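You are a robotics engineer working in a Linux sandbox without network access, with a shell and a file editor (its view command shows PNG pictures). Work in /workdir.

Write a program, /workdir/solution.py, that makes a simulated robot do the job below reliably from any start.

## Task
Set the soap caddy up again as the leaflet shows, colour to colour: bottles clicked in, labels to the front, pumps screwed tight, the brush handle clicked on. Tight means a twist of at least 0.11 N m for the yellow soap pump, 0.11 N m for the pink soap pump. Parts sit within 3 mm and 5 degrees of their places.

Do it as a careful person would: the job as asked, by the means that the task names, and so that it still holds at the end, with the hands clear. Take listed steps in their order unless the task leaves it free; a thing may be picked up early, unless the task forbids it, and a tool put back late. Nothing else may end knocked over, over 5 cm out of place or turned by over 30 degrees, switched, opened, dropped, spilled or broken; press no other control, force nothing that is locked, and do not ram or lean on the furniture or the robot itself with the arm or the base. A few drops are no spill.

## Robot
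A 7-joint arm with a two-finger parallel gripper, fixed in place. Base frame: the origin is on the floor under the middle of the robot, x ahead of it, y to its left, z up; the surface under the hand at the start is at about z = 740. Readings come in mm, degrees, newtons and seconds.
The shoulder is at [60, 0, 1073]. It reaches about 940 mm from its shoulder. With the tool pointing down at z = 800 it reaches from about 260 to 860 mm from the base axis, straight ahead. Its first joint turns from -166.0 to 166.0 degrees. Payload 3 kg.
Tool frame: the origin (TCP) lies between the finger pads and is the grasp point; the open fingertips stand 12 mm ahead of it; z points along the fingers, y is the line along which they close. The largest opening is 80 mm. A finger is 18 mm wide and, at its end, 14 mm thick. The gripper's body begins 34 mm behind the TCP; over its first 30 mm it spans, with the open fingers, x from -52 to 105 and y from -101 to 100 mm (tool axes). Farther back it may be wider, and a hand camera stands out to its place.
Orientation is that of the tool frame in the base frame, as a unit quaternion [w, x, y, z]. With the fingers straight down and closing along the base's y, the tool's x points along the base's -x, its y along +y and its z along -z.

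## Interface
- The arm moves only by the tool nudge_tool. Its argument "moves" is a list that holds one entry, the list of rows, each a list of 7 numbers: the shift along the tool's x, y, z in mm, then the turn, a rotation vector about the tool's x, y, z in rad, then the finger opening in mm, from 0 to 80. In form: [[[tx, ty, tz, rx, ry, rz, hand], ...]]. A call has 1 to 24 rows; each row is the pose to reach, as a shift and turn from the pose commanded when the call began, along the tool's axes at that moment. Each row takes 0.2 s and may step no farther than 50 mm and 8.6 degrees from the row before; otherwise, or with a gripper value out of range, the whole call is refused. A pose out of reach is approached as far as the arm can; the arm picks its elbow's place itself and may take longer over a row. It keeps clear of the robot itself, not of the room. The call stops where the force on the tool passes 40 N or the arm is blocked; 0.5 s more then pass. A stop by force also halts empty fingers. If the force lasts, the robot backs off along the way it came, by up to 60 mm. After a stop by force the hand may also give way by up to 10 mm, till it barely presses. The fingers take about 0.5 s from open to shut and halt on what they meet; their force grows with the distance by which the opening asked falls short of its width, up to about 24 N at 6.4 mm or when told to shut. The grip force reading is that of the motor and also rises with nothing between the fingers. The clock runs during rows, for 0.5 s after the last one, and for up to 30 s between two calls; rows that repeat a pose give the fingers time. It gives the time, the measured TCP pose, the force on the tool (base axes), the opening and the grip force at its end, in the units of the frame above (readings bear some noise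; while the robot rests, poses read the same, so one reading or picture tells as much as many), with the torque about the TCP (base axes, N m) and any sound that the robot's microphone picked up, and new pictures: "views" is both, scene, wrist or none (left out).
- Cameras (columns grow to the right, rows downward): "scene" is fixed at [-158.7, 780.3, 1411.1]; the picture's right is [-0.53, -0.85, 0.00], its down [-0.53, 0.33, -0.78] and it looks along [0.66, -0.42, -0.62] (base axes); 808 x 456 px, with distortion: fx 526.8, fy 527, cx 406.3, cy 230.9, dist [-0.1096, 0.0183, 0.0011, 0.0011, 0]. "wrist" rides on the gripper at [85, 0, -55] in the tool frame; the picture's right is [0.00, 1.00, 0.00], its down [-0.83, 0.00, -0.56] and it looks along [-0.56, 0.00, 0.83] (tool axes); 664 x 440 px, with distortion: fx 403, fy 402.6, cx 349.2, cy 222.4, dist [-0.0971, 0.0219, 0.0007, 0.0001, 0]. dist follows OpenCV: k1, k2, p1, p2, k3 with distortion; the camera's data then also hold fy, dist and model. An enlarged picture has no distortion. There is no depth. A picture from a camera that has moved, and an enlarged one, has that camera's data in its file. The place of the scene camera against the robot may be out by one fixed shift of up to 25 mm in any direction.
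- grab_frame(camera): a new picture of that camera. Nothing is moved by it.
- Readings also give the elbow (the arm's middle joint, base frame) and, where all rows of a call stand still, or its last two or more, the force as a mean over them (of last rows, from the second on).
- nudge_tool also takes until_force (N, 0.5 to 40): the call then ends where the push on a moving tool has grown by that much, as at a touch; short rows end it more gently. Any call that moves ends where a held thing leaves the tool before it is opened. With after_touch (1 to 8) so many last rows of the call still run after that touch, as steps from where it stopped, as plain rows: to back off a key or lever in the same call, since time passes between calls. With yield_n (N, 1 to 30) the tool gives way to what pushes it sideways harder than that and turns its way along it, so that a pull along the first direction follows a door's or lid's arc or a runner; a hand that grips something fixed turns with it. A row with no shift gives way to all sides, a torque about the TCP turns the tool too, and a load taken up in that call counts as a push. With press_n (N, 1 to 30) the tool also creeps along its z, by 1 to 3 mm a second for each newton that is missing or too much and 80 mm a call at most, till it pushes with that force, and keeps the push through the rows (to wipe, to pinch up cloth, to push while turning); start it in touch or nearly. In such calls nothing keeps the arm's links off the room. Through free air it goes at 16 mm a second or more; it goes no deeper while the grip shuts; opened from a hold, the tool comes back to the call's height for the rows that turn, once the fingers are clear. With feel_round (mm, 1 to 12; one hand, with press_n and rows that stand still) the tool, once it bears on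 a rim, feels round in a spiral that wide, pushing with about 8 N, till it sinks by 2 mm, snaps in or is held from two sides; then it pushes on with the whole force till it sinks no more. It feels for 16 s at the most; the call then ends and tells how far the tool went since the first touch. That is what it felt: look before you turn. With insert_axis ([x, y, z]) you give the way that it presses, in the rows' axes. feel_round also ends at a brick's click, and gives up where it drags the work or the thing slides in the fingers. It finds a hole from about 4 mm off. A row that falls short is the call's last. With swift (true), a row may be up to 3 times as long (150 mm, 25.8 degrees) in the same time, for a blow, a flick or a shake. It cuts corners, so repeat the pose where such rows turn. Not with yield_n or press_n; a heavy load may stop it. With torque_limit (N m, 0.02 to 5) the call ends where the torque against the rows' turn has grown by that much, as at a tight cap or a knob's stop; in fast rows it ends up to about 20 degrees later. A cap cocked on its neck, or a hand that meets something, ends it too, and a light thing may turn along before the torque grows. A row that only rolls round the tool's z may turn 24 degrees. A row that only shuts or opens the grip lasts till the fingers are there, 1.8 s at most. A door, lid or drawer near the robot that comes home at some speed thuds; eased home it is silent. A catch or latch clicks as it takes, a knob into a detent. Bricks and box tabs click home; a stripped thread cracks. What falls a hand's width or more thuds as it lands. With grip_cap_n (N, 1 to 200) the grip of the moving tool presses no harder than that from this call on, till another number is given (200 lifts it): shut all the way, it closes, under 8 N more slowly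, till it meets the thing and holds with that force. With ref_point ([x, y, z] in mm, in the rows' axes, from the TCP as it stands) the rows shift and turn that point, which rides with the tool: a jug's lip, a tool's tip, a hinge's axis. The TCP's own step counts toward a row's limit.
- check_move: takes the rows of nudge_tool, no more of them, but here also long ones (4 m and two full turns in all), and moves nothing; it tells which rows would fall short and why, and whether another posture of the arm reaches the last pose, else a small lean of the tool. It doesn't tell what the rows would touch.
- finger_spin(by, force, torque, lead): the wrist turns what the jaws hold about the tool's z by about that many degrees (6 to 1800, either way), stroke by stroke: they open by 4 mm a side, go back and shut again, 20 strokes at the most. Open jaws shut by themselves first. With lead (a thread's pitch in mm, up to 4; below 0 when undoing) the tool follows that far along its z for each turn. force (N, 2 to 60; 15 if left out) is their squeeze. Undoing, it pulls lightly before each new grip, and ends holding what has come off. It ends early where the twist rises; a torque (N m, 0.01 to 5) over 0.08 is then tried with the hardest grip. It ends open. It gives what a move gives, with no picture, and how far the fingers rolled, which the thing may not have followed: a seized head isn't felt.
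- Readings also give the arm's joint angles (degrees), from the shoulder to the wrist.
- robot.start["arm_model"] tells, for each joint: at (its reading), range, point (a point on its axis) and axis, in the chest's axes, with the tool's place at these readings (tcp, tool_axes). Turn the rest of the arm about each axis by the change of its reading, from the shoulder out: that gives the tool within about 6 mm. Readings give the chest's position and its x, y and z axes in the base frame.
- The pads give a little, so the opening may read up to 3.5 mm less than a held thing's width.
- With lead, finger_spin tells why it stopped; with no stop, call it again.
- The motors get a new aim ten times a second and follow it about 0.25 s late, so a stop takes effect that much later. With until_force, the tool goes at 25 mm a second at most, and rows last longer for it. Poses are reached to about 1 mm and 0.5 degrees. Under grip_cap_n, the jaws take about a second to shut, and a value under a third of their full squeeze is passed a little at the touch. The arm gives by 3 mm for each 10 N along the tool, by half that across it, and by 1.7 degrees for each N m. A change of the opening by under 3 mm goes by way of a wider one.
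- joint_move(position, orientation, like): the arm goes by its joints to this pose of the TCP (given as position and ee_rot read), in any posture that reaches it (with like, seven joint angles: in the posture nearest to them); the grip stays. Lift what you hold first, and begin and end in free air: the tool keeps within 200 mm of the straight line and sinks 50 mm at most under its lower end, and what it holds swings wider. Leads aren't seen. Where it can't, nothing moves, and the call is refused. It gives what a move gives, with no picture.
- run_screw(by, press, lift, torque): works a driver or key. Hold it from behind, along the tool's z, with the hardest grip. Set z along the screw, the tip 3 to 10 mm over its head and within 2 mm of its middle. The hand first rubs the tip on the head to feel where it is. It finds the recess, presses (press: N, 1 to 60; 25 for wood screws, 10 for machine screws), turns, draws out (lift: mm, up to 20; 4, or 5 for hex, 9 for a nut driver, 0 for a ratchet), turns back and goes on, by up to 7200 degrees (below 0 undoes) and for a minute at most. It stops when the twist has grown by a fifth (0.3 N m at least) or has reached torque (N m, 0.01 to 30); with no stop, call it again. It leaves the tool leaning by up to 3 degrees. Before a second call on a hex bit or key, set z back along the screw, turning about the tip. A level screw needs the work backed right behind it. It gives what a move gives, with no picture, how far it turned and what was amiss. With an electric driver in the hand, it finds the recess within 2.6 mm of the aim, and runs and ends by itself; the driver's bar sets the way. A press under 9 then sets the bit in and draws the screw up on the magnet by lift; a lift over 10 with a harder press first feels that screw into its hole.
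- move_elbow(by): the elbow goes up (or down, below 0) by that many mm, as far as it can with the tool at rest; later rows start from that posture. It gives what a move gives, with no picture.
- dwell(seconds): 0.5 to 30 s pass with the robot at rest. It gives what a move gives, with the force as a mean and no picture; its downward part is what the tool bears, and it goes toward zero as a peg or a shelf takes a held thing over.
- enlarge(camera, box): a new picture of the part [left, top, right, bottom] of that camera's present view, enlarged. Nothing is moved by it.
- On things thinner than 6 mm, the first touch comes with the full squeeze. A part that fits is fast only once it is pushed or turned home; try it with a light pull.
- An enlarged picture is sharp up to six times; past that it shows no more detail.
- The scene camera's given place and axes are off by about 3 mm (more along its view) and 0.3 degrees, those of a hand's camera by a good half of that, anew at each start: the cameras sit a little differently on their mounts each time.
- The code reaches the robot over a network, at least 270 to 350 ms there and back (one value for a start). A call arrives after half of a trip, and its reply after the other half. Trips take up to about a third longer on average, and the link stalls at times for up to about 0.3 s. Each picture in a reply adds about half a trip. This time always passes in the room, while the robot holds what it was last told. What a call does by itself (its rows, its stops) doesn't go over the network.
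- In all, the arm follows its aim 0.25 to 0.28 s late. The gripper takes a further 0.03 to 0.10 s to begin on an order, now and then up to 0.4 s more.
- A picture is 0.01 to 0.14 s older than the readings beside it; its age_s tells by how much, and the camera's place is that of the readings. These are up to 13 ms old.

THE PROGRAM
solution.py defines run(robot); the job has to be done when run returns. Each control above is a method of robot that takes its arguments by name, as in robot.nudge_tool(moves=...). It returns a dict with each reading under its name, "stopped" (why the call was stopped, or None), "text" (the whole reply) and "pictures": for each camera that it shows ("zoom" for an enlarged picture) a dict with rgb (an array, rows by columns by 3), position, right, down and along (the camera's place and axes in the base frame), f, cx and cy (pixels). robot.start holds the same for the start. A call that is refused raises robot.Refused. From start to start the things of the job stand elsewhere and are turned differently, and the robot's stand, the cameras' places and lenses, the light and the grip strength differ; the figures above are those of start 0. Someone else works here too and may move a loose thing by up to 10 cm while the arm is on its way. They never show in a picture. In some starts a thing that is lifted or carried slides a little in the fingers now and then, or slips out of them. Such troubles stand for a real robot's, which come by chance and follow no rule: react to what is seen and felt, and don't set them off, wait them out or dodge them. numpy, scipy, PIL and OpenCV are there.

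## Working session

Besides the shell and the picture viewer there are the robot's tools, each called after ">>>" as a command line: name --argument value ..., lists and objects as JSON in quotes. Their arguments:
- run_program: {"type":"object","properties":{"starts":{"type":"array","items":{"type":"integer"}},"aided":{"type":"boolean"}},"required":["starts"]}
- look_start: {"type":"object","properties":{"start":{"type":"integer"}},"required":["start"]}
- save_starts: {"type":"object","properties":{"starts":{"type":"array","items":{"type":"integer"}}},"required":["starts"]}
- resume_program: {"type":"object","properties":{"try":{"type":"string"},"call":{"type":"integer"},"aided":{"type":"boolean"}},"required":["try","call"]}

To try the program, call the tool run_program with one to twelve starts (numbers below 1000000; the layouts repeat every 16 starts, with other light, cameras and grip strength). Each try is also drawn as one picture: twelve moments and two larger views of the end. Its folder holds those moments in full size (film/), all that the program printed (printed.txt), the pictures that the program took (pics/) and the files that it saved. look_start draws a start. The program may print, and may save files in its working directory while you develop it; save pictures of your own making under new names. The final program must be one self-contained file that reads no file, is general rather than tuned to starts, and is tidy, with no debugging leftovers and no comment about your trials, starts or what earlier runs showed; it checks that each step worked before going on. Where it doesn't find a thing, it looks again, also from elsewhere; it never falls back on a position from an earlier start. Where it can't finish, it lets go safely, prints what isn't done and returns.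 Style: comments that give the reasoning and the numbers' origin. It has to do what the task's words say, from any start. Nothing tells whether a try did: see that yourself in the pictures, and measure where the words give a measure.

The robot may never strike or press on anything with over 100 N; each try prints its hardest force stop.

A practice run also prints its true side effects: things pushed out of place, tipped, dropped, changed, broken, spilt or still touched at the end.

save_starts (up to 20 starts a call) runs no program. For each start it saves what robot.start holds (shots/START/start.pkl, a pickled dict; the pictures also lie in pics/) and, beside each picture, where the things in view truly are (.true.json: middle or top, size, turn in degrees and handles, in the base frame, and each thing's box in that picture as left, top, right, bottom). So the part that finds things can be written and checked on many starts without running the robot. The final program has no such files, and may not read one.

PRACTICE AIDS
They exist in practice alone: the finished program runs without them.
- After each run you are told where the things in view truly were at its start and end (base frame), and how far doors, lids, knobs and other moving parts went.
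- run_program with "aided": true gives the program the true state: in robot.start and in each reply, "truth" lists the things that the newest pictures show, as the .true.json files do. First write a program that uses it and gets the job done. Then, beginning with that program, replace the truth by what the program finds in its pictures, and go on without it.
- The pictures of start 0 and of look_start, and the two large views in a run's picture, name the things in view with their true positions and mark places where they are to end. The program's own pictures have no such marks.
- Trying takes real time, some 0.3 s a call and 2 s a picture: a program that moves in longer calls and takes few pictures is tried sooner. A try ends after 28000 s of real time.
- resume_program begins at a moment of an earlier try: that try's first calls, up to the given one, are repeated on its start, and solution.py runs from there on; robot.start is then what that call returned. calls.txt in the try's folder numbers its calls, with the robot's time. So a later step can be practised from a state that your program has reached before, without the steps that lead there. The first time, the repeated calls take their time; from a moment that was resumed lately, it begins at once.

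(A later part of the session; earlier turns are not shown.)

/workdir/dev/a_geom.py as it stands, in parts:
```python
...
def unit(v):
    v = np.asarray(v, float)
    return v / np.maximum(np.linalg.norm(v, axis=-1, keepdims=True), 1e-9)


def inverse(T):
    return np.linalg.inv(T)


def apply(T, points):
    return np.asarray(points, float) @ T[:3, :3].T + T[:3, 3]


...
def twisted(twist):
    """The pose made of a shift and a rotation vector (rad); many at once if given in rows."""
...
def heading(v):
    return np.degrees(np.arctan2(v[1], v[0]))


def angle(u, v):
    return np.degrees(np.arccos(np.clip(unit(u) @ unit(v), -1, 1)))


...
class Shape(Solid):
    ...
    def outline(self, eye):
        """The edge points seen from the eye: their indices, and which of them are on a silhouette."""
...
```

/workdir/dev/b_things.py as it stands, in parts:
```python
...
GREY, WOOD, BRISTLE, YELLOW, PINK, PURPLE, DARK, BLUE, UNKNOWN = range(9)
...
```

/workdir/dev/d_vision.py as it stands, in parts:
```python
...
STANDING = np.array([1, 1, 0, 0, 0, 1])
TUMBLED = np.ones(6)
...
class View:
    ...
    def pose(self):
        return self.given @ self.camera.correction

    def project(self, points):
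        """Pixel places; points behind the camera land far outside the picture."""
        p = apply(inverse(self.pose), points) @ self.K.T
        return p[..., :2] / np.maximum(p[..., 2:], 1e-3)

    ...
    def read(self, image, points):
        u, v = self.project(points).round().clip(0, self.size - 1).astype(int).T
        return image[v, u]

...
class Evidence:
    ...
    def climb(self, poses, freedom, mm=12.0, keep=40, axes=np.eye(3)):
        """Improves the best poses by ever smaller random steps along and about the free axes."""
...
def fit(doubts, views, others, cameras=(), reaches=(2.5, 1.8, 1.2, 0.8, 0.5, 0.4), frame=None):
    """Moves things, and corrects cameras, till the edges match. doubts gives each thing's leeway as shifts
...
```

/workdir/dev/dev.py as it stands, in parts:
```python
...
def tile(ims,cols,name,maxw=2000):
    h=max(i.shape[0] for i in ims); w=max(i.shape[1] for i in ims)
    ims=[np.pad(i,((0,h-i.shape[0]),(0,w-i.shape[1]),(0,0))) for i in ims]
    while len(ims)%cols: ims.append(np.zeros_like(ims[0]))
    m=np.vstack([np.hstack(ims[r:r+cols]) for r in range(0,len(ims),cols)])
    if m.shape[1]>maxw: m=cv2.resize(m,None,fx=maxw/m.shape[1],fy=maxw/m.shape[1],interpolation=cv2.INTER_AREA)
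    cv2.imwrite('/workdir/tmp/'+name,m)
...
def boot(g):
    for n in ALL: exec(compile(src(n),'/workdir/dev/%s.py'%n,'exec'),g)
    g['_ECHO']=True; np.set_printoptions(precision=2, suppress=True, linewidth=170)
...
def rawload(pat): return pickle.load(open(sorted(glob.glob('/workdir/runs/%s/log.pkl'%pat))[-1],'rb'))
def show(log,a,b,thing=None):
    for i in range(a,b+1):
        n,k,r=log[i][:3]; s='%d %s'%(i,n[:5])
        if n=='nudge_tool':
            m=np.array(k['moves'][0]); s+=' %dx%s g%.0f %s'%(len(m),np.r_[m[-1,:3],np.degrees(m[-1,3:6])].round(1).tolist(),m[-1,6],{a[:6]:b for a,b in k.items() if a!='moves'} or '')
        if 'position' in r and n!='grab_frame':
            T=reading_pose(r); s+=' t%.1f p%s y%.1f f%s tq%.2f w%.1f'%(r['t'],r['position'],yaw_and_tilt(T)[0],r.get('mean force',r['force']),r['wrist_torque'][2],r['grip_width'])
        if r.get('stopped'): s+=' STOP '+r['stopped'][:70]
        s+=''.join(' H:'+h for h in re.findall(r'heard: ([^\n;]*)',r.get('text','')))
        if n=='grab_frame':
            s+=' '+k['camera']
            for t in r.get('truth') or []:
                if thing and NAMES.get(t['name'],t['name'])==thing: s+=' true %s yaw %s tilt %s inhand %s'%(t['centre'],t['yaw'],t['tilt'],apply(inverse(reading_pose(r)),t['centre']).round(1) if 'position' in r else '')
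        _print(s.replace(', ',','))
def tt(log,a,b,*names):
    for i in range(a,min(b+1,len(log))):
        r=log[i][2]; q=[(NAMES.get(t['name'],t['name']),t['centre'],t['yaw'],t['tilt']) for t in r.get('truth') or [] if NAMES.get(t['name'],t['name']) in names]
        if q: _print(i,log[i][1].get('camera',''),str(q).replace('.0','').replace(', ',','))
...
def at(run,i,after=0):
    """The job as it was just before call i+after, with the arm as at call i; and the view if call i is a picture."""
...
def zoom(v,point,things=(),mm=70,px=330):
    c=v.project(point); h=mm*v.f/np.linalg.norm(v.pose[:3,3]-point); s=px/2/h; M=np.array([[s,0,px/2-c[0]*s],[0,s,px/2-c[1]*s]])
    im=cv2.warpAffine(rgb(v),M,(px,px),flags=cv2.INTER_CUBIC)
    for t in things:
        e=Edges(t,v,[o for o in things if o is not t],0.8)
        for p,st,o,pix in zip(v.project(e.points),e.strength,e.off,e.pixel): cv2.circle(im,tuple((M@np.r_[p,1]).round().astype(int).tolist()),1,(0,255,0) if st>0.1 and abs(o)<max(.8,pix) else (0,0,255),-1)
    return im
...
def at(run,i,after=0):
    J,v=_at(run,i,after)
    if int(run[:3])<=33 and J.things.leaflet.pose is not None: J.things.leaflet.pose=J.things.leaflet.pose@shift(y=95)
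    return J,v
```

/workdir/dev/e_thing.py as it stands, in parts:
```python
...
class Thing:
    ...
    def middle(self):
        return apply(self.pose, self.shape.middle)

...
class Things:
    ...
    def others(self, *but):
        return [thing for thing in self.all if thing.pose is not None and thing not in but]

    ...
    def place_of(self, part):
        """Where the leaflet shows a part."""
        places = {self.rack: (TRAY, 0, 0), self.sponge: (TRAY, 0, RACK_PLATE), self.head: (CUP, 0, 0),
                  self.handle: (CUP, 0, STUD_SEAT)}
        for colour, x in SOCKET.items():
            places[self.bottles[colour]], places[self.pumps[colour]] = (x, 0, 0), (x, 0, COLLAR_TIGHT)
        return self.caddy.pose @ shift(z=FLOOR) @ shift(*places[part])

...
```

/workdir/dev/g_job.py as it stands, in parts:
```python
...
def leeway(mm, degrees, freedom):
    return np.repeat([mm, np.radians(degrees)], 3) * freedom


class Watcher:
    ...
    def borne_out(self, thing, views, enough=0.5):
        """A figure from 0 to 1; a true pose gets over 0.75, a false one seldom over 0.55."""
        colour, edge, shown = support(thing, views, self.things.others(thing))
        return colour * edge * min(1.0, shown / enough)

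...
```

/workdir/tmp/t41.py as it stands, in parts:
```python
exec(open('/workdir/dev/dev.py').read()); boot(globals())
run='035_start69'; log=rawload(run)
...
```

>>> run_program --starts '[64,66,67,69,76,71]' --aided true

```text
start 64: the program ran to its end; ended at 554 s after 245 calls; force stops 0; side effects: none; picture: runs/036_start64/film.png
truly, at the start (base frame, mm): soap caddy middle [565.0, 379.0, 760.0], turned -144.0 degrees; sponge rack middle [469.0, 534.0, 763.0], turned 162.0 degrees; scouring sponge middle [546.0, 200.0, 768.0], turned -149.0 degrees; brush head middle [332.0, 747.0, 763.0], turned -2.0 degrees; dish soap bottle middle [336.0, 571.0, 796.0], turned 39.0 degrees; yellow soap pump middle [734.0, 341.0, 811.0], turned -70.0 degrees; hand soap bottle middle [405.0, 610.0, 796.0], turned 44.0 degrees; pink soap pump middle [752.0, 289.0, 811.0], turned -70.0 degrees; brush handle middle [781.0, 241.0, 806.0], turned -70.0 degrees; drying stand middle [762.0, 293.0, 781.0], turned -70.0 degrees
truly, at the end (base frame, mm): soap caddy middle [565.0, 382.0, 760.0], turned -143.0 degrees; sponge rack middle [604.0, 403.0, 792.0], turned -2.0 degrees; scouring sponge middle [546.0, 200.0, 768.0], turned -149.0 degrees; brush head middle [332.0, 747.0, 763.0], turned -2.0 degrees; dish soap bottle middle [336.0, 571.0, 796.0], turned 39.0 degrees; yellow soap pump middle [734.0, 341.0, 811.0], turned -70.0 degrees; hand soap bottle middle [405.0, 610.0, 796.0], turned 44.0 degrees; pink soap pump middle [752.0, 289.0, 811.0], turned -70.0 degrees; brush handle middle [781.0, 241.0, 806.0], turned -70.0 degrees; drying stand middle [762.0, 293.0, 781.0], turned -70.0 degrees; leaflet middle [753.0, 659.0, 873.0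], turned -44.0 degrees
ASKEW rack 5.4
rack in place: the thing slipped out of the fingers
rack in place: the thing slipped out of the fingers
rack in place: something is in the way of the fingers or the view at the rack
rack in place: something is in the way of the fingers or the view at the rack
rack in place: something is in the way of the fingers or the view at the rack
rack in place: something is in the way of the fingers or the view at the rack
Not done: rack in place, sponge in place, brush head in place, yellow bottle clicked in place, pink bottle clicked in place, yellow pump on its bottle, yellow pump tight, yellow pump facing the front, pink pump on its bottle, pink pump tight, pink pump facing the front, yellow bottle still clicked in, pink bottle still clicked in, brush handle clicked in place, the result checked
calls 245 cpu 167

start 66: the program ran to its end; ended at 1189 s after 572 calls; force stops 0; side effects: none; picture: runs/036_start66/film.png
truly, at the start (base frame, mm): soap caddy middle [494.0, 249.0, 760.0], turned 32.0 degrees; sponge rack middle [299.0, 453.0, 763.0], turned 139.0 degrees; scouring sponge middle [656.0, 50.0, 768.0], turned 59.0 degrees; brush head middle [487.0, 425.0, 763.0], turned 10.0 degrees; dish soap bottle middle [276.0, 627.0, 796.0], turned -70.0 degrees; yellow soap pump middle [713.0, 225.0, 811.0], turned -69.0 degrees; hand soap bottle middle [383.0, 371.0, 796.0], turned -11.0 degrees; pink soap pump middle [733.0, 173.0, 811.0], turned -69.0 degrees; brush handle middle [762.0, 126.0, 806.0], turned -69.0 degrees
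truly, at the end (base frame, mm): soap caddy middle [492.0, 248.0, 760.0], turned 32.0 degrees; sponge rack middle [467.0, 230.0, 781.0], turned -148.0 degrees; scouring sponge middle [465.0, 233.0, 789.0], turned 32.0 degrees; brush head middle [534.0, 274.0, 777.0], turned 8.0 degrees; dish soap bottle middle [396.0, 188.0, 810.0], turned 32.0 degrees; yellow soap pump middle [401.0, 179.0, 841.0], turned 30.0 degrees; hand soap bottle middle [587.0, 308.0, 810.0], turned 31.0 degrees; pink soap pump middle [593.0, 300.0, 841.0], turned 31.0 degrees; brush handle middle [534.0, 274.0, 848.0], turned -79.0 degrees; leaflet middle [743.0, 472.0, 873.0], turned -40.0 degrees; drying stand middle [742.0, 177.0, 781.0], turned -69.0 degrees
ASKEW rack 5.9
ASKEW brush head 5.2
yellow bottle clicked in place: the thing slipped out of the fingers
pink bottle clicked in place: the thing slipped out of the fingers
yellow pump on its bottle: LET FALL at 0.70
pink bottle still clicked in: moved: pink pump
brush handle clicked in place: LET FALL at 0.72
The caddy is set up.
calls 572 cpu 157

start 67: the program ran to its end; ended at 1024 s after 379 calls; force stops 0; side effects: none; picture: runs/036_start67/film.png
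truly, at the start (base frame, mm): soap caddy middle [414.0, 318.0, 760.0], turned 30.0 degrees; sponge rack middle [292.0, 698.0, 763.0], turned 146.0 degrees; scouring sponge middle [541.0, 111.0, 768.0], turned 138.0 degrees; brush head middle [293.0, 418.0, 763.0], turned -149.0 degrees; dish soap bottle middle [212.0, 619.0, 796.0], turned -135.0 degrees; yellow soap pump middle [661.0, 239.0, 811.0], turned -51.0 degrees; hand soap bottle middle [249.0, 494.0, 796.0], turned -10.0 degrees; pink soap pump middle [695.0, 196.0, 811.0], turned -51.0 degrees; brush handle middle [738.0, 160.0, 806.0], turned -51.0 degrees; drying stand middle [703.0, 203.0, 781.0], turned -51.0 degrees
truly, at the end (base frame, mm): soap caddy middle [414.0, 317.0, 760.0], turned 30.0 degrees; sponge rack middle [386.0, 302.0, 777.0], turned -150.0 degrees; scouring sponge middle [386.0, 303.0, 786.0], turned 28.0 degrees; brush head middle [456.0, 343.0, 777.0], turned -175.0 degrees; dish soap bottle middle [316.0, 260.0, 810.0], turned 30.0 degrees; yellow soap pump middle [581.0, 60.0, 759.0], turned -178.0 degrees; hand soap bottle middle [511.0, 374.0, 810.0], turned 30.0 degrees; pink soap pump middle [695.0, 196.0, 811.0], turned -51.0 degrees; brush handle middle [738.0, 160.0, 806.0], turned -51.0 degrees; drying stand middle [703.0, 203.0, 781.0], turned -51.0 degrees
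rack in place: moved: rack
ASKEW rack 5.8
ASKEW brush head 3.6
yellow pump on its bottle: LET FALL at 0.50
yellow pump on its bottle: there is no way yet to take the yellow pump to its place
yellow pump on its bottle: there is no way yet to take the yellow pump to its place
yellow pump on its bottle: the yellow pump has shifted
yellow pump on its bottle: there is no way yet to take the yellow pump to its place
yellow pump on its bottle: there is no way yet to take the yellow pump to its place
yellow pump on its bottle: there is no way yet to take the yellow pump to its place
Not done: yellow pump on its bottle, yellow pump tight, yellow pump facing the front, pink pump on its bottle, pink pump tight, pink pump facing the front, yellow bottle still clicked in, pink bottle still clicked in, brush handle clicked in place, the result checked
calls 379 cpu 653

start 69: the program ran to its end; ended at 2132 s after 849 calls; force stops 6, the hardest at 48 N; side effects: none; picture: runs/036_start69/film.png
truly, at the start (base frame, mm): soap caddy middle [379.0, 319.0, 760.0], turned -152.0 degrees; sponge rack middle [133.0, 377.0, 763.0], turned -42.0 degrees; scouring sponge middle [567.0, -29.0, 768.0], turned 3.0 degrees; brush head middle [259.0, 424.0, 763.0], turned -50.0 degrees; dish soap bottle middle [168.0, 455.0, 796.0], turned -84.0 degrees; yellow soap pump middle [539.0, 186.0, 811.0], turned -31.0 degrees; hand soap bottle middle [341.0, 538.0, 796.0], turned -96.0 degrees; pink soap pump middle [586.0, 157.0, 811.0], turned -31.0 degrees; brush handle middle [639.0, 138.0, 806.0], turned -31.0 degrees; leaflet middle [652.0, 538.0, 873.0], turned -46.0 degrees
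truly, at the end (base frame, mm): soap caddy middle [379.0, 318.0, 760.0], turned -152.0 degrees; sponge rack middle [407.0, 332.0, 777.0], turned 27.0 degrees; scouring sponge middle [406.0, 333.0, 786.0], turned -153.0 degrees; brush head middle [335.0, 294.0, 777.0], turned -43.0 degrees; dish soap bottle middle [479.0, 370.0, 810.0], turned -153.0 degrees; yellow soap pump middle [475.0, 379.0, 841.0], turned -155.0 degrees; hand soap bottle middle [278.0, 266.0, 810.0], turned -153.0 degrees; pink soap pump middle [274.0, 275.0, 841.0], turned -155.0 degrees; brush handle middle [596.0, 166.0, 833.0], turned -110.0 degrees; drying stand middle [591.0, 172.0, 781.0], turned -35.0 degrees; leaflet middle [652.0, 538.0, 873.0], turned -46.0 degrees
ASKEW rack 5.8
ASKEW brush head 3.4
yellow pump on its bottle: LET FALL at 0.88
yellow pump facing the front: the spout is -6 degrees off
brush handle clicked in place: LET FALL at 0.20
putting the brush handle back: the brush handle does not go into its place
putting the brush handle back: the brush handle does not go into its place
putting the brush handle back: the brush handle does not go into its place
putting the brush handle back: there is no clear way for the brush handle
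putting the brush handle back: the brush handle does not go into its place
putting the brush handle back: moved: drying stand
putting the brush handle back: the arm did not arrive: stopped in row 7: the force on the tool passed its limit at 48 N (the readings are from after the stop); the commanded pose is now the measured one
putting the brush handle back: the arm did not arrive: stopped in row 7: the force on the tool passed its limit at 44 N (the readings are from after the stop); the commanded pose is now the measured one
putting the brush handle back: the arm did not arrive: stopped in row 8: the force on the tool passed its limit at 43 N (the readings are from after the stop); the commanded pose is now the measured one
putting the brush handle back: the arm did not arrive: stopped in row 8: the force on the tool passed its limit at 40 N (the readings are from after the stop); the commanded pose is now the measured one
putting the brush handle back: the arm did not arrive: stopped in row 8: the force on the tool passed its limit at 42 N (the readings are from after the stop); the commanded pose is now the measured one
putting the brush handle back: the arm did not arrive: stopped in row 7: the force on the tool passed its limit at 40 N (the readings are from after the stop); the commanded pose is now the measured one
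brush handle clicked in place: there is no way yet to take the brush handle to its place
brush handle clicked in place: there is no way yet to take the brush handle to its place
brush handle clicked in place: there is no way yet to take the brush handle to its place
brush handle clicked in place: there is no way yet to take the brush handle to its place
brush handle clicked in place: there is no way yet to take the brush handle to its place
brush handle clicked in place: there is no way yet to take the brush handle to its place
Not done: brush handle clicked in place, the result checked
calls 849 cpu 301

start 76: the program ran to its end; ended at 1282 s after 605 calls; force stops 0; side effects: none; picture: runs/036_start76/film.png
truly, at the start (base frame, mm): soap caddy middle [556.0, 387.0, 760.0], turned -87.0 degrees; sponge rack middle [288.0, 603.0, 763.0], turned 130.0 degrees; scouring sponge middle [459.0, 211.0, 768.0], turned -76.0 degrees; brush head middle [235.0, 478.0, 763.0], turned 141.0 degrees; dish soap bottle middle [390.0, 778.0, 796.0], turned -171.0 degrees; yellow soap pump middle [729.0, 265.0, 811.0], turned -42.0 degrees; hand soap bottle middle [409.0, 541.0, 796.0], turned -51.0 degrees; pink soap pump middle [770.0, 228.0, 811.0], turned -42.0 degrees; brush handle middle [818.0, 199.0, 806.0], turned -42.0 degrees
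truly, at the end (base frame, mm): soap caddy middle [557.0, 387.0, 760.0], turned -87.0 degrees; sponge rack middle [556.0, 418.0, 777.0], turned 93.0 degrees; scouring sponge middle [556.0, 416.0, 786.0], turned -87.0 degrees; brush head middle [559.0, 337.0, 777.0], turned 106.0 degrees; dish soap bottle middle [550.0, 500.0, 810.0], turned -87.0 degrees; yellow soap pump middle [540.0, 499.0, 841.0], turned -85.0 degrees; hand soap bottle middle [563.0, 274.0, 810.0], turned -88.0 degrees; pink soap pump middle [553.0, 274.0, 841.0], turned -86.0 degrees; brush handle middle [715.0, 330.0, 752.0], turned -63.0 degrees; drying stand middle [777.0, 236.0, 781.0], turned -42.0 degrees; leaflet middle [687.0, 663.0, 873.0], turned -42.0 degrees
ASKEW rack 5.0
ASKEW brush head 4.0
yellow pump on its bottle: LET FALL at 0.58
brush handle clicked in place: LET FALL at 0.69
brush handle clicked in place: there is no way yet to take the brush handle to its place
brush handle clicked in place: there is no way yet to take the brush handle to its place
brush handle clicked in place: there is no way yet to take the brush handle to its place
brush handle clicked in place: there is no way yet to take the brush handle to its place
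brush handle clicked in place: there is no way yet to take the brush handle to its place
brush handle clicked in place: there is no way yet to take the brush handle to its place
Not done: brush handle clicked in place, the result checked
calls 605 cpu 195

start 71: the program ran to its end; ended at 408 s after 183 calls; force stops 0; side effects: none; picture: runs/036_start71/film.png
truly, at the start (base frame, mm): soap caddy middle [530.0, 301.0, 760.0], turned -26.0 degrees; sponge rack middle [501.0, 105.0, 763.0], turned -28.0 degrees; scouring sponge middle [846.0, 161.0, 768.0], turned -171.0 degrees; brush head middle [364.0, 602.0, 763.0], turned 0.0 degrees; dish soap bottle middle [286.0, 427.0, 796.0], turned -6.0 degrees; yellow soap pump middle [573.0, 134.0, 772.0], turned 84.0 degrees; hand soap bottle middle [401.0, 480.0, 796.0], turned 79.0 degrees; pink soap pump middle [733.0, 20.0, 811.0], turned -26.0 degrees; brush handle middle [787.0, 5.0, 806.0], turned -26.0 degrees; leaflet middle [710.0, 525.0, 873.0], turned -43.0 degrees; drying stand middle [737.0, 29.0, 781.0], turned -26.0 degrees
truly, at the end (base frame, mm): soap caddy middle [530.0, 301.0, 760.0], turned -26.0 degrees; sponge rack middle [503.0, 316.0, 781.0], turned -26.0 degrees; scouring sponge middle [502.0, 313.0, 789.0], turned -26.0 degrees; brush head middle [364.0, 602.0, 763.0], turned 0.0 degrees; dish soap bottle middle [286.0, 427.0, 796.0], turned -6.0 degrees; yellow soap pump middle [573.0, 134.0, 772.0], turned 84.0 degrees; hand soap bottle middle [401.0, 480.0, 796.0], turned 79.0 degrees; pink soap pump middle [733.0, 20.0, 811.0], turned -26.0 degrees; brush handle middle [787.0, 5.0, 806.0], turned -26.0 degrees; leaflet middle [710.0, 525.0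, 873.0], turned -43.0 degrees
ASKEW rack 4.8
sponge in place: the sponge is not where it was
sponge in place: the sponge has shifted
sponge in place: something is in the way of the fingers or the view at the sponge
sponge in place: something is in the way of the fingers or the view at the sponge
sponge in place: there is no way yet to take the sponge to its place
sponge in place: there is no way yet to take the sponge to its place
sponge in place: there is no way yet to take the sponge to its place
Not done: sponge in place, brush head in place, yellow bottle clicked in place, pink bottle clicked in place, yellow pump on its bottle, yellow pump tight, yellow pump facing the front, pink pump on its bottle, pink pump tight, pink pump facing the front, yellow bottle still clicked in, pink bottle still clicked in, brush handle clicked in place, the result checked
calls 183 cpu 108
```

```bash
cd /workdir; for s in 64 66 67 69 76 71; do echo == $s; grep -E "measure (rack|brush head)|ASKEW" runs/036_start$s/notes.txt | head -14 | cut -c1-90; done; sed -n 8,60p runs/036_start64/notes.txt | cut -c1-150 | head -50
```

```text
== 64
[60] PRINT ASKEW rack 5.40
[71] measure rack [3.16, 1.11] 0.76
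== 66
[70] PRINT ASKEW rack 5.90
[85] measure rack [2.89, 1.26] 0.80
[139] PRINT ASKEW brush head 5.20
[150] measure brush head [1.27, 0.68] 0.92
[571] measure brush head [0.8, 0.06] 0.95
[571] measure rack [0.6, 3.95] 0.70
== 67
[89] PRINT ASKEW rack 5.80
[100] measure rack [1.6, 2.34] 0.65
[153] PRINT ASKEW brush head 3.60
[165] measure brush head [1.55, 0.55] 0.92
== 69
[66] PRINT ASKEW rack 5.80
[78] measure rack [0.87, 1.46] 0.80
[138] PRINT ASKEW brush head 3.40
[149] measure brush head [0.73, 1.05] 0.92
== 76
[66] PRINT ASKEW rack 5.00
[77] measure rack [0.98, 1.45] 0.82
[240] PRINT ASKEW brush head 4.00
[251] measure brush head [0.98, 0.61] 0.92
== 71
[82] PRINT ASKEW rack 4.80
[93] measure rack [1.49, 2.74] 0.81
[51] first 0.84
[51] in hand rack 0.84 [0.55, 0.17, -0.13, 0.12, 0.1, -0.02]
[56] first 0.95
[56] in hand rack 0.95 [-0.55, -0.31, 0.2, -0.01, -0.11, -0.03]
[56] track caddy [0.39, 0.03] 0.02
[60] PRINT ASKEW rack 5.40
[71] measure rack [3.16, 1.11] 0.76
[71] done rack in place False
[71] plan rack 0.00 tilt [0.0, 0.0] [0.0, 0.0, 41.0]
[82] first 0.63
[82] in hand rack 0.63 [-0.22, -0.75, -1.81, 0.15, 1.34, 0.08]
[86] first 0.62
[86] in hand rack 0.62 [0.54, -0.09, -0.26, 0.09, 0.77, 0.04]
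[86] track caddy [-0.26, 0.01] 0.01
[89] PRINT rack in place: the thing slipped out of the fingers
[93] done rack in place False
[102] way rack inf
[102] done rack found True
[102] plan rack 0.01 tilt [0.0, 0.0] [0.0, 0.0, 41.0]
[112] first 0.64
[112] in hand rack 0.64 [-0.67, 0.52, -1.63, -0.08, 1.52, 0.03]
[116] first 0.63
[116] in hand rack 0.63 [0.54, 0.01, -0.37, -0.13, 0.18, -0.22]
[116] track caddy [0.32, 0.26] 0.03
[119] seat rack high 5.71 [-0.99, -0.75] [-0.3, 0.0, 1.4] []
[120] first 0.63
[120] in hand rack 0.63 [0.89, 0.14, -0.38, -0.14, 0.68, 0.03]
[120] seat rack high 6.07 [-2.24, -1.36] [-0.3, 0.0, 1.4] []
[121] PRINT rack in place: the thing slipped out of the fingers
[125] done rack in place False
[134] way rack inf
[134] done rack found True
[134] plan rack 1.50 tilt [0.0, 0.0] [0.0, 0.0, 41.0]
[142] PRINT rack in place: something is in the way of the fingers or the view at the rack
[145] done rack in place False
[184] way rack inf
[184] done rack found True
[184] plan rack 1.50 tilt [0.0, 0.0] [0.0, 0.0, 41.0]
[191] PRINT rack in place: something is in the way of the fingers or the view at the rack
[194] done rack in place False
[204] way rack inf
[204] done rack found True
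[204] plan rack 1.73 tilt [0.0, 20.0] [0.0, 0.0, 41.0]
[212] PRINT rack in place: something is in the way of the fingers or the view at the rack
[215] done rack in place False
[225] way rack inf
[225] done rack found True
[225] plan rack 1.74 tilt [0.0, -20.0] [0.0, 0.0, 41.0]
[231] PRINT rack in place: something is in the way of the fingers or the view at the rack
[234] done rack in place False
```

```bash
cd /workdir; export OMP_NUM_THREADS=1 OPENBLAS_NUM_THREADS=1; cat > tmp/t42.py <<'EOF'
exec(open('/workdir/dev/dev.py').read()); boot(globals())
run='036_start64'; log=rawload(run)
show(log,56,62,'rack'); show(log,78,90,'rack'); tt(log,62,143,'rack')
ims=[]
for i in (62,71,78,82,86,102,112,120,134,141):
    while log[i][0]!='grab_frame' or log[i][1]['camera']!='wrist': i-=1
    J,v=at(run,i,after=1); t=J.things.rack
    ims.append(zoom(v,t.middle if t.pose is not None else J.things.place_of(t)[:3,3],[t] if t.pose is not None else [],mm=60,px=380)); cv2.putText(ims[-1],str(i),(5,20),0,.7,(255,255,255),2)
tile(ims,5,'a.png')
EOF
python tmp/t42.py | cut -c1-200
```

```text
56 grab_ wrist true [590.0,398.0,797.0] yaw -144.0 tilt 0 inhand 
57 nudge 1x[0.8,0.8,-0.0,-0.0,0.0,-0.1] g0  t139.5 p[590.1,397.9,815.5] y-144.6 f[0.4,0.1,-1.2] tq0.01 w42.5
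58 nudge 2x[0.0,0.3,8.0,0.0,-0.0,-0.1] g0 {'until_': 3.5} t140.7 p[590.2,397.2,808.3] y-144.5 f[0.4,-0.3,-1.1] tq0.00 w42.5
59 nudge 2x[-0.4,-5.4,-0.0,0.0,0.0,0.0] g0 {'until_': 3.5} t142.0 p[587.1,401.0,806.6] y-144.5 f[-0.3,-0.1,-0.6] tq0.01 w42.5
60 nudge 6x[0.2,0.0,11.9,-0.0,-0.1,-0.0] g0 {'until_': 3.5} t143.7 p[587.5,401.1,803.0] y-144.3 f[-0.2,0.4,-0.2] tq0.01 w42.5 STOP stopped in row 4: the force on the tool changed by as much as was ask
61 nudge 1x[0.0,0.0,0.0,0.0,0.0,0.0] g56  t144.9 p[587.5,400.1,803.2] y-144.3 f[0.01,0.08,-0.18] tq0.01 w56.1
62 nudge 4x[-0.4,0.6,-30.1,-0.0,-0.0,-0.0] g56  t146.6 p[588.2,399.7,833.0] y-144.3 f[0.0,-0.3,-0.5] tq-0.01 w56.1
78 grab_ wrist true [590.0,399.0,781.0] yaw -144.0 tilt 11 inhand 
79 nudge 6x[-0.0,0.8,30.0,-0.0,-0.0,-0.3] g56 {'until_': 3.5} t186.6 p[590.2,396.4,799.5] y-144.0 f[-0.1,-0.1,0.5] tq-0.02 w56.1
80 nudge 1x[0.0,0.0,0.0,0.0,0.0,0.0] g0  t188.4 p[590.2,396.5,799.5] y-144.0 f[0.22,0.18,0.16] tq0.02 w41.4
81 nudge 3x[0.2,-0.2,-16.2,-0.0,0.0,-0.1] g0  t190.0 p[591.0,397.3,815.1] y-144.0 f[-0.4,0.1,-1.4] tq-0.02 w41.4
82 grab_ wrist true [588.0,401.0,797.0] yaw -144.0 tilt 12 inhand 
83 check
84 nudge 2x[0.8,-0.1,-24.7,-0.0,-0.0,0.0] g0  t195.2 p[589.8,396.6,840.0] y-144.1 f[-0.1,0.2,-1.8] tq0.03 w41.4
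85 nudge 2x[-0.1,0.7,26.4,-0.2,-1.3,0.0] g0  t196.4 p[590.9,397.5,813.7] y-144.0 f[0.2,0.9,-0.3] tq-0.01 w41.4
86 grab_ wrist true [589.0,401.0,796.0] yaw -144.0 tilt 13 inhand 
87 nudge 1x[-0.9,0.2,0.3,-0.1,-0.8,-0.0] g0  t201.3 p[590.0,396.1,813.7] y-144.0 f[-0.2,0.4,-0.9] tq0.00 w41.8
88 nudge 2x[0.4,0.0,8.1,-0.0,-0.0,0.0] g0 {'until_': 3.5} t202.6 p[590.7,395.0,805.5] y-144.0 f[-0.1,-0.3,-1.2] tq0.00 w41.8
89 nudge 16x[0.0,0.0,0.0,0.0,0.0,0.0] g0 {'press_': 4,'insert': [0.03665193657395374,-0.0028073823758773056,0.999324148687289],'yield_': 1} t203.6 p[590.9,394.9,805.6] y-144.0 f[0.5,0.0,-1.3] tq-0.03 
90 nudge 1x[0.0,0.0,0.0,0.0,0.0,0.0] g12  t204.9 p[590.9,394.8,805.4] y-144.0 f[0.08,-0.09,-0.44] tq-0.01 w12.1
62  [('rack',[590,399,781],-144,11)]
63 wrist [('rack',[590,399,781],-144,11)]
64  [('rack',[590,399,781],-144,11)]
65  [('rack',[590,399,781],-144,11)]
66  [('rack',[590,399,781],-144,11)]
67 wrist [('rack',[590,399,781],-144,11)]
68  [('rack',[590,399,781],-144,11)]
69  [('rack',[590,399,781],-144,11)]
70  [('rack',[590,399,781],-144,11)]
71 wrist [('rack',[590,399,781],-144,11)]
72  [('rack',[590,399,781],-144,11)]
73  [('rack',[590,399,781],-144,11)]
74  [('rack',[590,399,781],-144,11)]
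75 wrist [('rack',[590,399,781],-144,11)]
76 scene [('rack',[590,399,781],-144,11)]
77  [('rack',[590,399,781],-144,11)]
78 wrist [('rack',[590,399,781],-144,11)]
79  [('rack',[590,399,781],-144,11)]
80  [('rack',[589,400,781],-144,12)]
81  [('rack',[589,401,797],-144,12)]
82 wrist [('rack',[588,401,797],-144,12)]
83  [('rack',[588,401,797],-144,12)]
84  [('rack',[588,401,822],-144,12)]
85  [('rack',[589,401,796],-144,12)]
86 wrist [('rack',[589,401,796],-144,13)]
87  [('rack',[588,400,795],-144,13)]
88  [('rack',[589,399,787],-144,13)]
89  [('rack',[593,393,786],-143,30)]
90  [('rack',[589,399,786],-143,29)]
91  [('rack',[590,400,826],-143,30)]
92  [('rack',[590,399,923],-143,31)]
93  [('rack',[590,399,781],-148,11)]
94 scene [('rack',[590,399,781],-148,11)]
95 wrist [('rack',[590,399,781],-148,11)]
96  [('rack',[590,399,781],-148,11)]
97  [('rack',[590,399,781],-148,11)]
98 wrist [('rack',[590,399,781],-148,11)]
99  [('rack',[590,399,781],-148,11)]
100  [('rack',[590,399,781],-148,11)]
101  [('rack',[590,399,781],-148,11)]
102 wrist [('rack',[590,399,781],-148,11)]
103  [('rack',[590,399,781],-148,11)]
104  [('rack',[590,399,781],-148,11)]
105 wrist [('rack',[590,399,781],-148,11)]
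106 scene [('rack',[590,399,781],-148,11)]
107  [('rack',[590,399,781],-148,11)]
108 wrist [('rack',[590,399,781],-148,11)]
109  [('rack',[590,399,781],-148,11)]
110  [('rack',[588,401,781],-147,11)]
111  [('rack',[589,401,809],-147,11)]
112 wrist [('rack',[589,401,809],-148,11)]
113  [('rack',[589,401,809],-147,11)]
114  [('rack',[589,400,809],-144,11)]
115  [('rack',[588,400,795],-144,11)]
116 wrist [('rack',[588,400,796],-144,11)]
117  [('rack',[589,400,795],-144,11)]
118  [('rack',[589,400,788],-144,11)]
119  [('rack',[588,399,781],-144,11)]
120 wrist [('rack',[588,399,781],-144,11)]
121  [('rack',[588,405,785],-146,86)]
122  [('rack',[590,402,784],-147,90)]
123  [('rack',[603,382,817],-144,26)]
124  [('rack',[602,384,922],-144,30)]
125  [('rack',[620,361,921],-145,38)]
126 scene [('rack',[621,359,921],-145,32)]
127 wrist [('rack',[623,356,922],-145,25)]
128  [('rack',[621,358,921],-145,32)]
129  [('rack',[561,323,923],-152,25)]
130 wrist [('rack',[562,322,924],-152,22)]
131  [('rack',[561,324,923],-152,27)]
132  [('rack',[638,394,923],-77,25)]
133  [('rack',[608,405,792],-6,23)]
134 wrist [('rack',[608,405,792],-6,23)]
135  [('rack',[608,405,792],-6,23)]
136  [('rack',[608,405,792],-6,23)]
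137  [('rack',[608,405,792],-6,23)]
138 wrist [('rack',[608,405,792],-6,23)]
139 scene [('rack',[608,405,792],-6,23)]
140  [('rack',[608,405,792],-6,23)]
141 wrist [('rack',[608,405,792],-6,23)]
142  [('rack',[608,404,792],-6,23)]
143  [('rack',[608,405,792],-6,23)]
```

View /workdir/tmp/a.png

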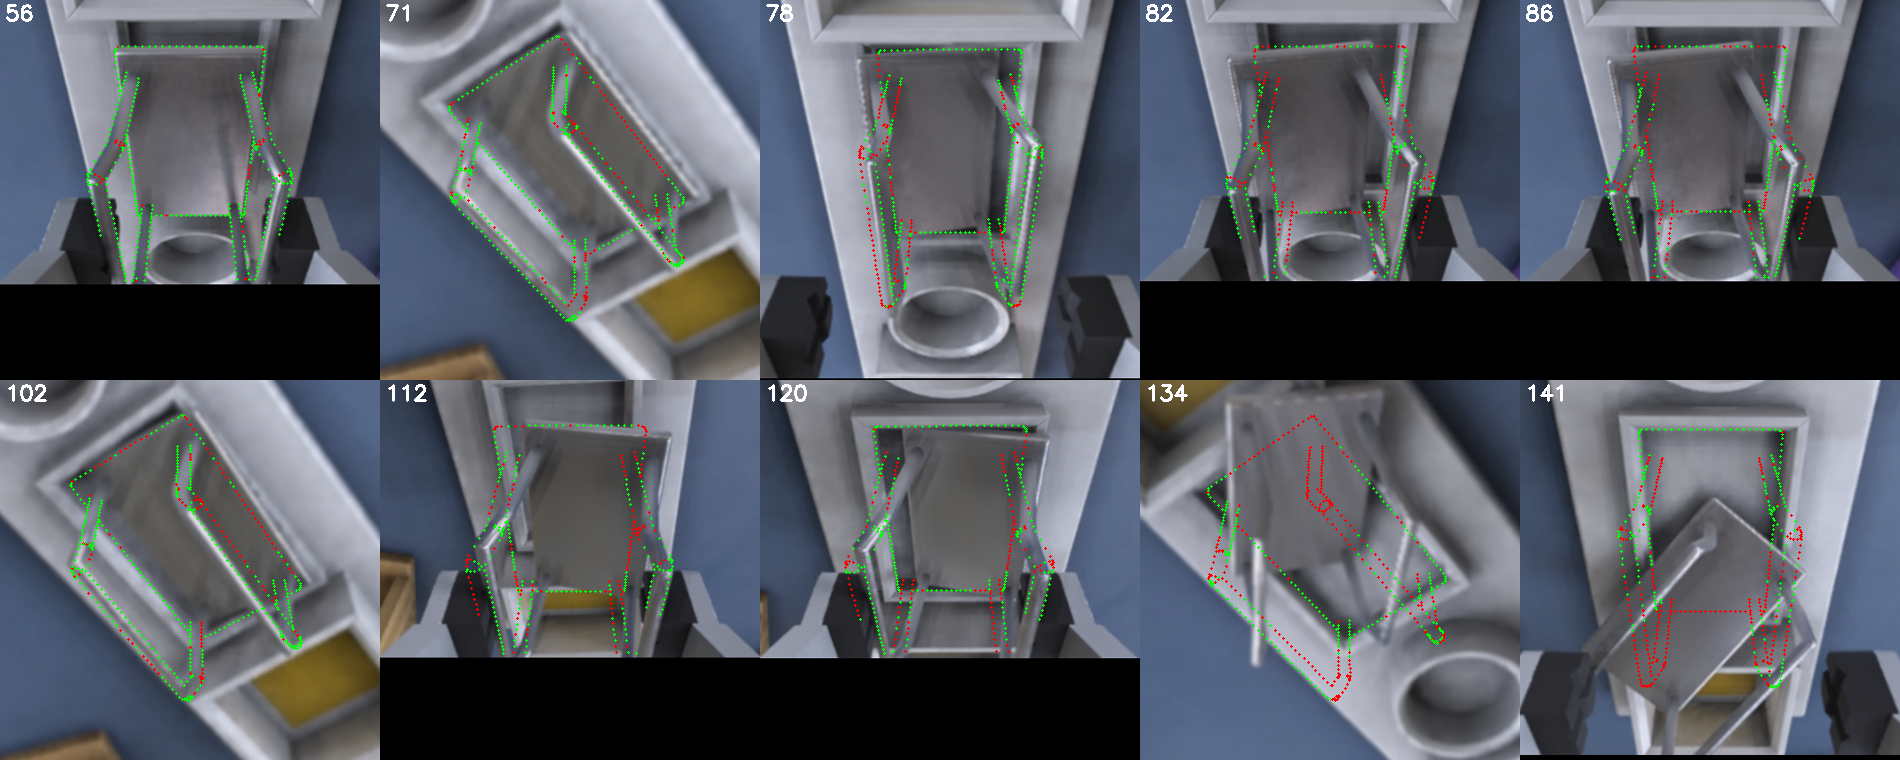

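```bash
cd /workdir; export OMP_NUM_THREADS=1 OPENBLAS_NUM_THREADS=1; cat > tmp/t43.py <<'EOF'
exec(open('/workdir/dev/dev.py').read()); boot(globals())
def wires():
    L=[]
    for side in (-1,1):
        L.append(((-28.2,side*20,42.3),(28.2,side*20,42.3),1))
        L+=[((-38,side*21.8,2),(38,side*21.8,2),1),((side*38,-21.8,2),(side*38,21.8,2),1)]
        for end in (-1,1): L.append(((end*30,side*17,5),(end*29.5,side*18,40),1))
    P,A=[],[]
    for a,b,w in L:
        a,b=np.array(a,float),np.array(b,float); n=int(np.linalg.norm(b-a)/4)
        P.append(a+(np.arange(n)[:,None]+.5)/n*(b-a)); A.append(np.tile(unit(b-a),(n,1)))
    return np.vstack(P),np.vstack(A)
WP,WA=wires()
def streaks(v,others,point,sig=1.3):
    g=v.light.mean(2); z=cv2.Sobel(g,cv2.CV_32F,1,0,scale=1/8)+1j*cv2.Sobel(g,cv2.CV_32F,0,1,scale=1/8)
    m=np.abs(z); z=(z/np.maximum(m,1e-6))**2*((m-0.01)/0.04).clip(0,1)
    px=v.f/np.linalg.norm(v.pose[:3,3]-point); mask=np.zeros(g.shape,np.uint8)
    for o in others:
        if np.linalg.norm(o.middle-point)>o.shape.radius+100: continue
        eye=apply(inverse(o.pose),v.pose[:3,3]); s,_=o.shape.outline(eye); p=o.shape.edge[s]; d=o.shape.edge_along[s]*o.shape.edge_length[s,None]/2
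        seg=np.stack([v.project(apply(o.pose,p-d)),v.project(apply(o.pose,p+d))],1).clip(-999,9999).round().astype(np.int32)
        cv2.polylines(mask,list(seg),False,1,max(3,int(2*px)))
    z[(mask>0)|(v.colours==UNKNOWN)]=0
    return cv2.GaussianBlur(np.dstack([z.real,z.imag]).astype(np.float32),(0,0),sig*px)@np.array([1,1j],np.complex64)
def wscore(poses,v,z):
    M=(v.K@(inverse(v.pose)@poses)[:,:3]).astype(np.float32)
    def pr(P):
        p=M@np.c_[P,np.ones(len(P))].T.astype(np.float32); return (p[:,0]+1j*p[:,1])/np.maximum(p[:,2],1e-3)
    a=pr(WP); d=pr(WP+WA)-a; n=np.abs(d)+1e-6
    u,w=(a.real+.5).clip(0,v.size[0]-1).astype(int),(a.imag+.5).clip(0,v.size[1]-1).astype(int)
    return -(z[w,u]*np.conj(d)**2/n).real.sum(1)/n.max(1)/len(WP)
class Ev(Evidence):
    lam=3; col=1
    def __init__(s,t,views,others,table,point):
        super().__init__(t,views,others,table); s.z=[streaks(v,others,point) for v in views]
    def score(s,poses): return s.col*super().score(poses)+s.lam*sum(wscore(np.asarray(poses),v,z) for v,z in zip(s.views,s.z))
def truth_at(log,i):
    for j in range(i,0,-1):
        for x in log[j][2].get('truth') or []:
            if x['name']=='sponge rack': return x['centre'],x['yaw'],x['tilt']
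CASES=[('036_start64',[67,71]),('036_start64',[98,102]),('036_start64',[130,134]),('036_start64',[180,184]),('036_start66',None),('036_start71',None),('036_start67',None),('036_start69',None),('036_start76',None)]
if __name__=='__main__':
  ims=[]
  for run,idx in CASES:
    log=rawload(run)
    if idx is None:
        i=[int(re.match(r'\[(\d+)',n)[1]) for n in open('/workdir/runs/%s/notes.txt'%run) if 'measure rack' in n][0]
        idx=[j for j in range(i+1) if log[j][0]=='grab_frame'][-2:]
    views=[]
    for i in idx:
        while log[i][0]!='grab_frame' or log[i][1]['camera']!='wrist': i-=1
        J,v=at(run,i); views.append(v)
    t=J.things.rack; P=J.things.place_of(t); others=J.things.others(t); t0=time.time()
    ev=Ev(t,views,others,J.table,P[:3,3]); r=ev.random
    tw=r.normal(size=(3000,6))*leeway(8,12,TUMBLED); tw[::2,5]=r.uniform(0,np.pi,1500); tw[::2,:3]*=2; tw[:,2]=abs(tw[:,2])
    t.pose,sc=ev.climb(P@twisted(tw),TUMBLED,5,60); nom=ev.climb(P[None],STANDING,1)[1]
    a=t.middle.copy(),angle(t.pose[:3,2],Z)
    fit({t:leeway(1.5,2,TUMBLED)},views,others,reaches=(1.8,1.2,.8,.5,.4))
    _print(run,truth_at(log,i),'climb',a[0].round(),'%.0f'%a[1],'fit',t.middle.round(),'%.0f %.0f'%(heading(t.pose[:3,0]),angle(t.pose[:3,2],Z)),'score %.2f nominal %.2f q %.2f %.1fs'%(sc,nom,J.borne_out(t,views),time.time()-t0))
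    ims.append(zoom(views[-1],t.middle,[t],mm=60,px=380))
  tile(ims,5,'a.png')
EOF
python tmp/t43.py | cut -c1-200
```

```text
036_start64 ([590.0, 399.0, 781.0], -144.0, 11) climb [591. 397. 780.] 4 fit [591. 397. 781.] -146 4 score 1.80 nominal 1.55 q 0.81 0.7s
036_start64 ([590.0, 399.0, 781.0], -148.0, 11) climb [590. 397. 782.] 4 fit [591. 397. 782.] -147 2 score 1.97 nominal 1.56 q 0.82 0.6s
036_start64 ([608.0, 405.0, 792.0], -6.0, 23) climb [578. 389. 782.] 18 fit [578. 390. 781.] -141 19 score 1.39 nominal 1.14 q 0.67 0.6s
036_start64 ([608.0, 405.0, 792.0], -6.0, 23) climb [607. 404. 791.] 22 fit [607. 404. 792.] -6 23 score 1.96 nominal 0.73 q 0.91 0.6s
036_start66 ([469.0, 231.0, 781.0], -147.0, 11) climb [469. 229. 783.] 11 fit [469. 229. 781.] 33 12 score 1.99 nominal 1.50 q 0.92 0.6s
036_start71 ([502.0, 321.0, 785.0], -26.0, 0) climb [500. 320. 782.] 3 fit [500. 320. 783.] -26 1 score 1.95 nominal 1.86 q 0.89 0.6s
036_start67 ([388.0, 308.0, 785.0], -150.0, 0) climb [388. 309. 786.] 2 fit [388. 309. 786.] 31 1 score 2.28 nominal 0.96 q 0.91 0.7s
036_start69 ([407.0, 331.0, 781.0], 25.0, 11) climb [406. 330. 779.] 10 fit [408. 330. 780.] 25 11 score 2.04 nominal 1.54 q 0.90 0.7s
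036_start76 ([554.0, 421.0, 781.0], 93.0, 6) climb [555. 421. 782.] 6 fit [555. 421. 780.] -87 6 score 2.28 nominal 1.87 q 0.97 0.6s
```

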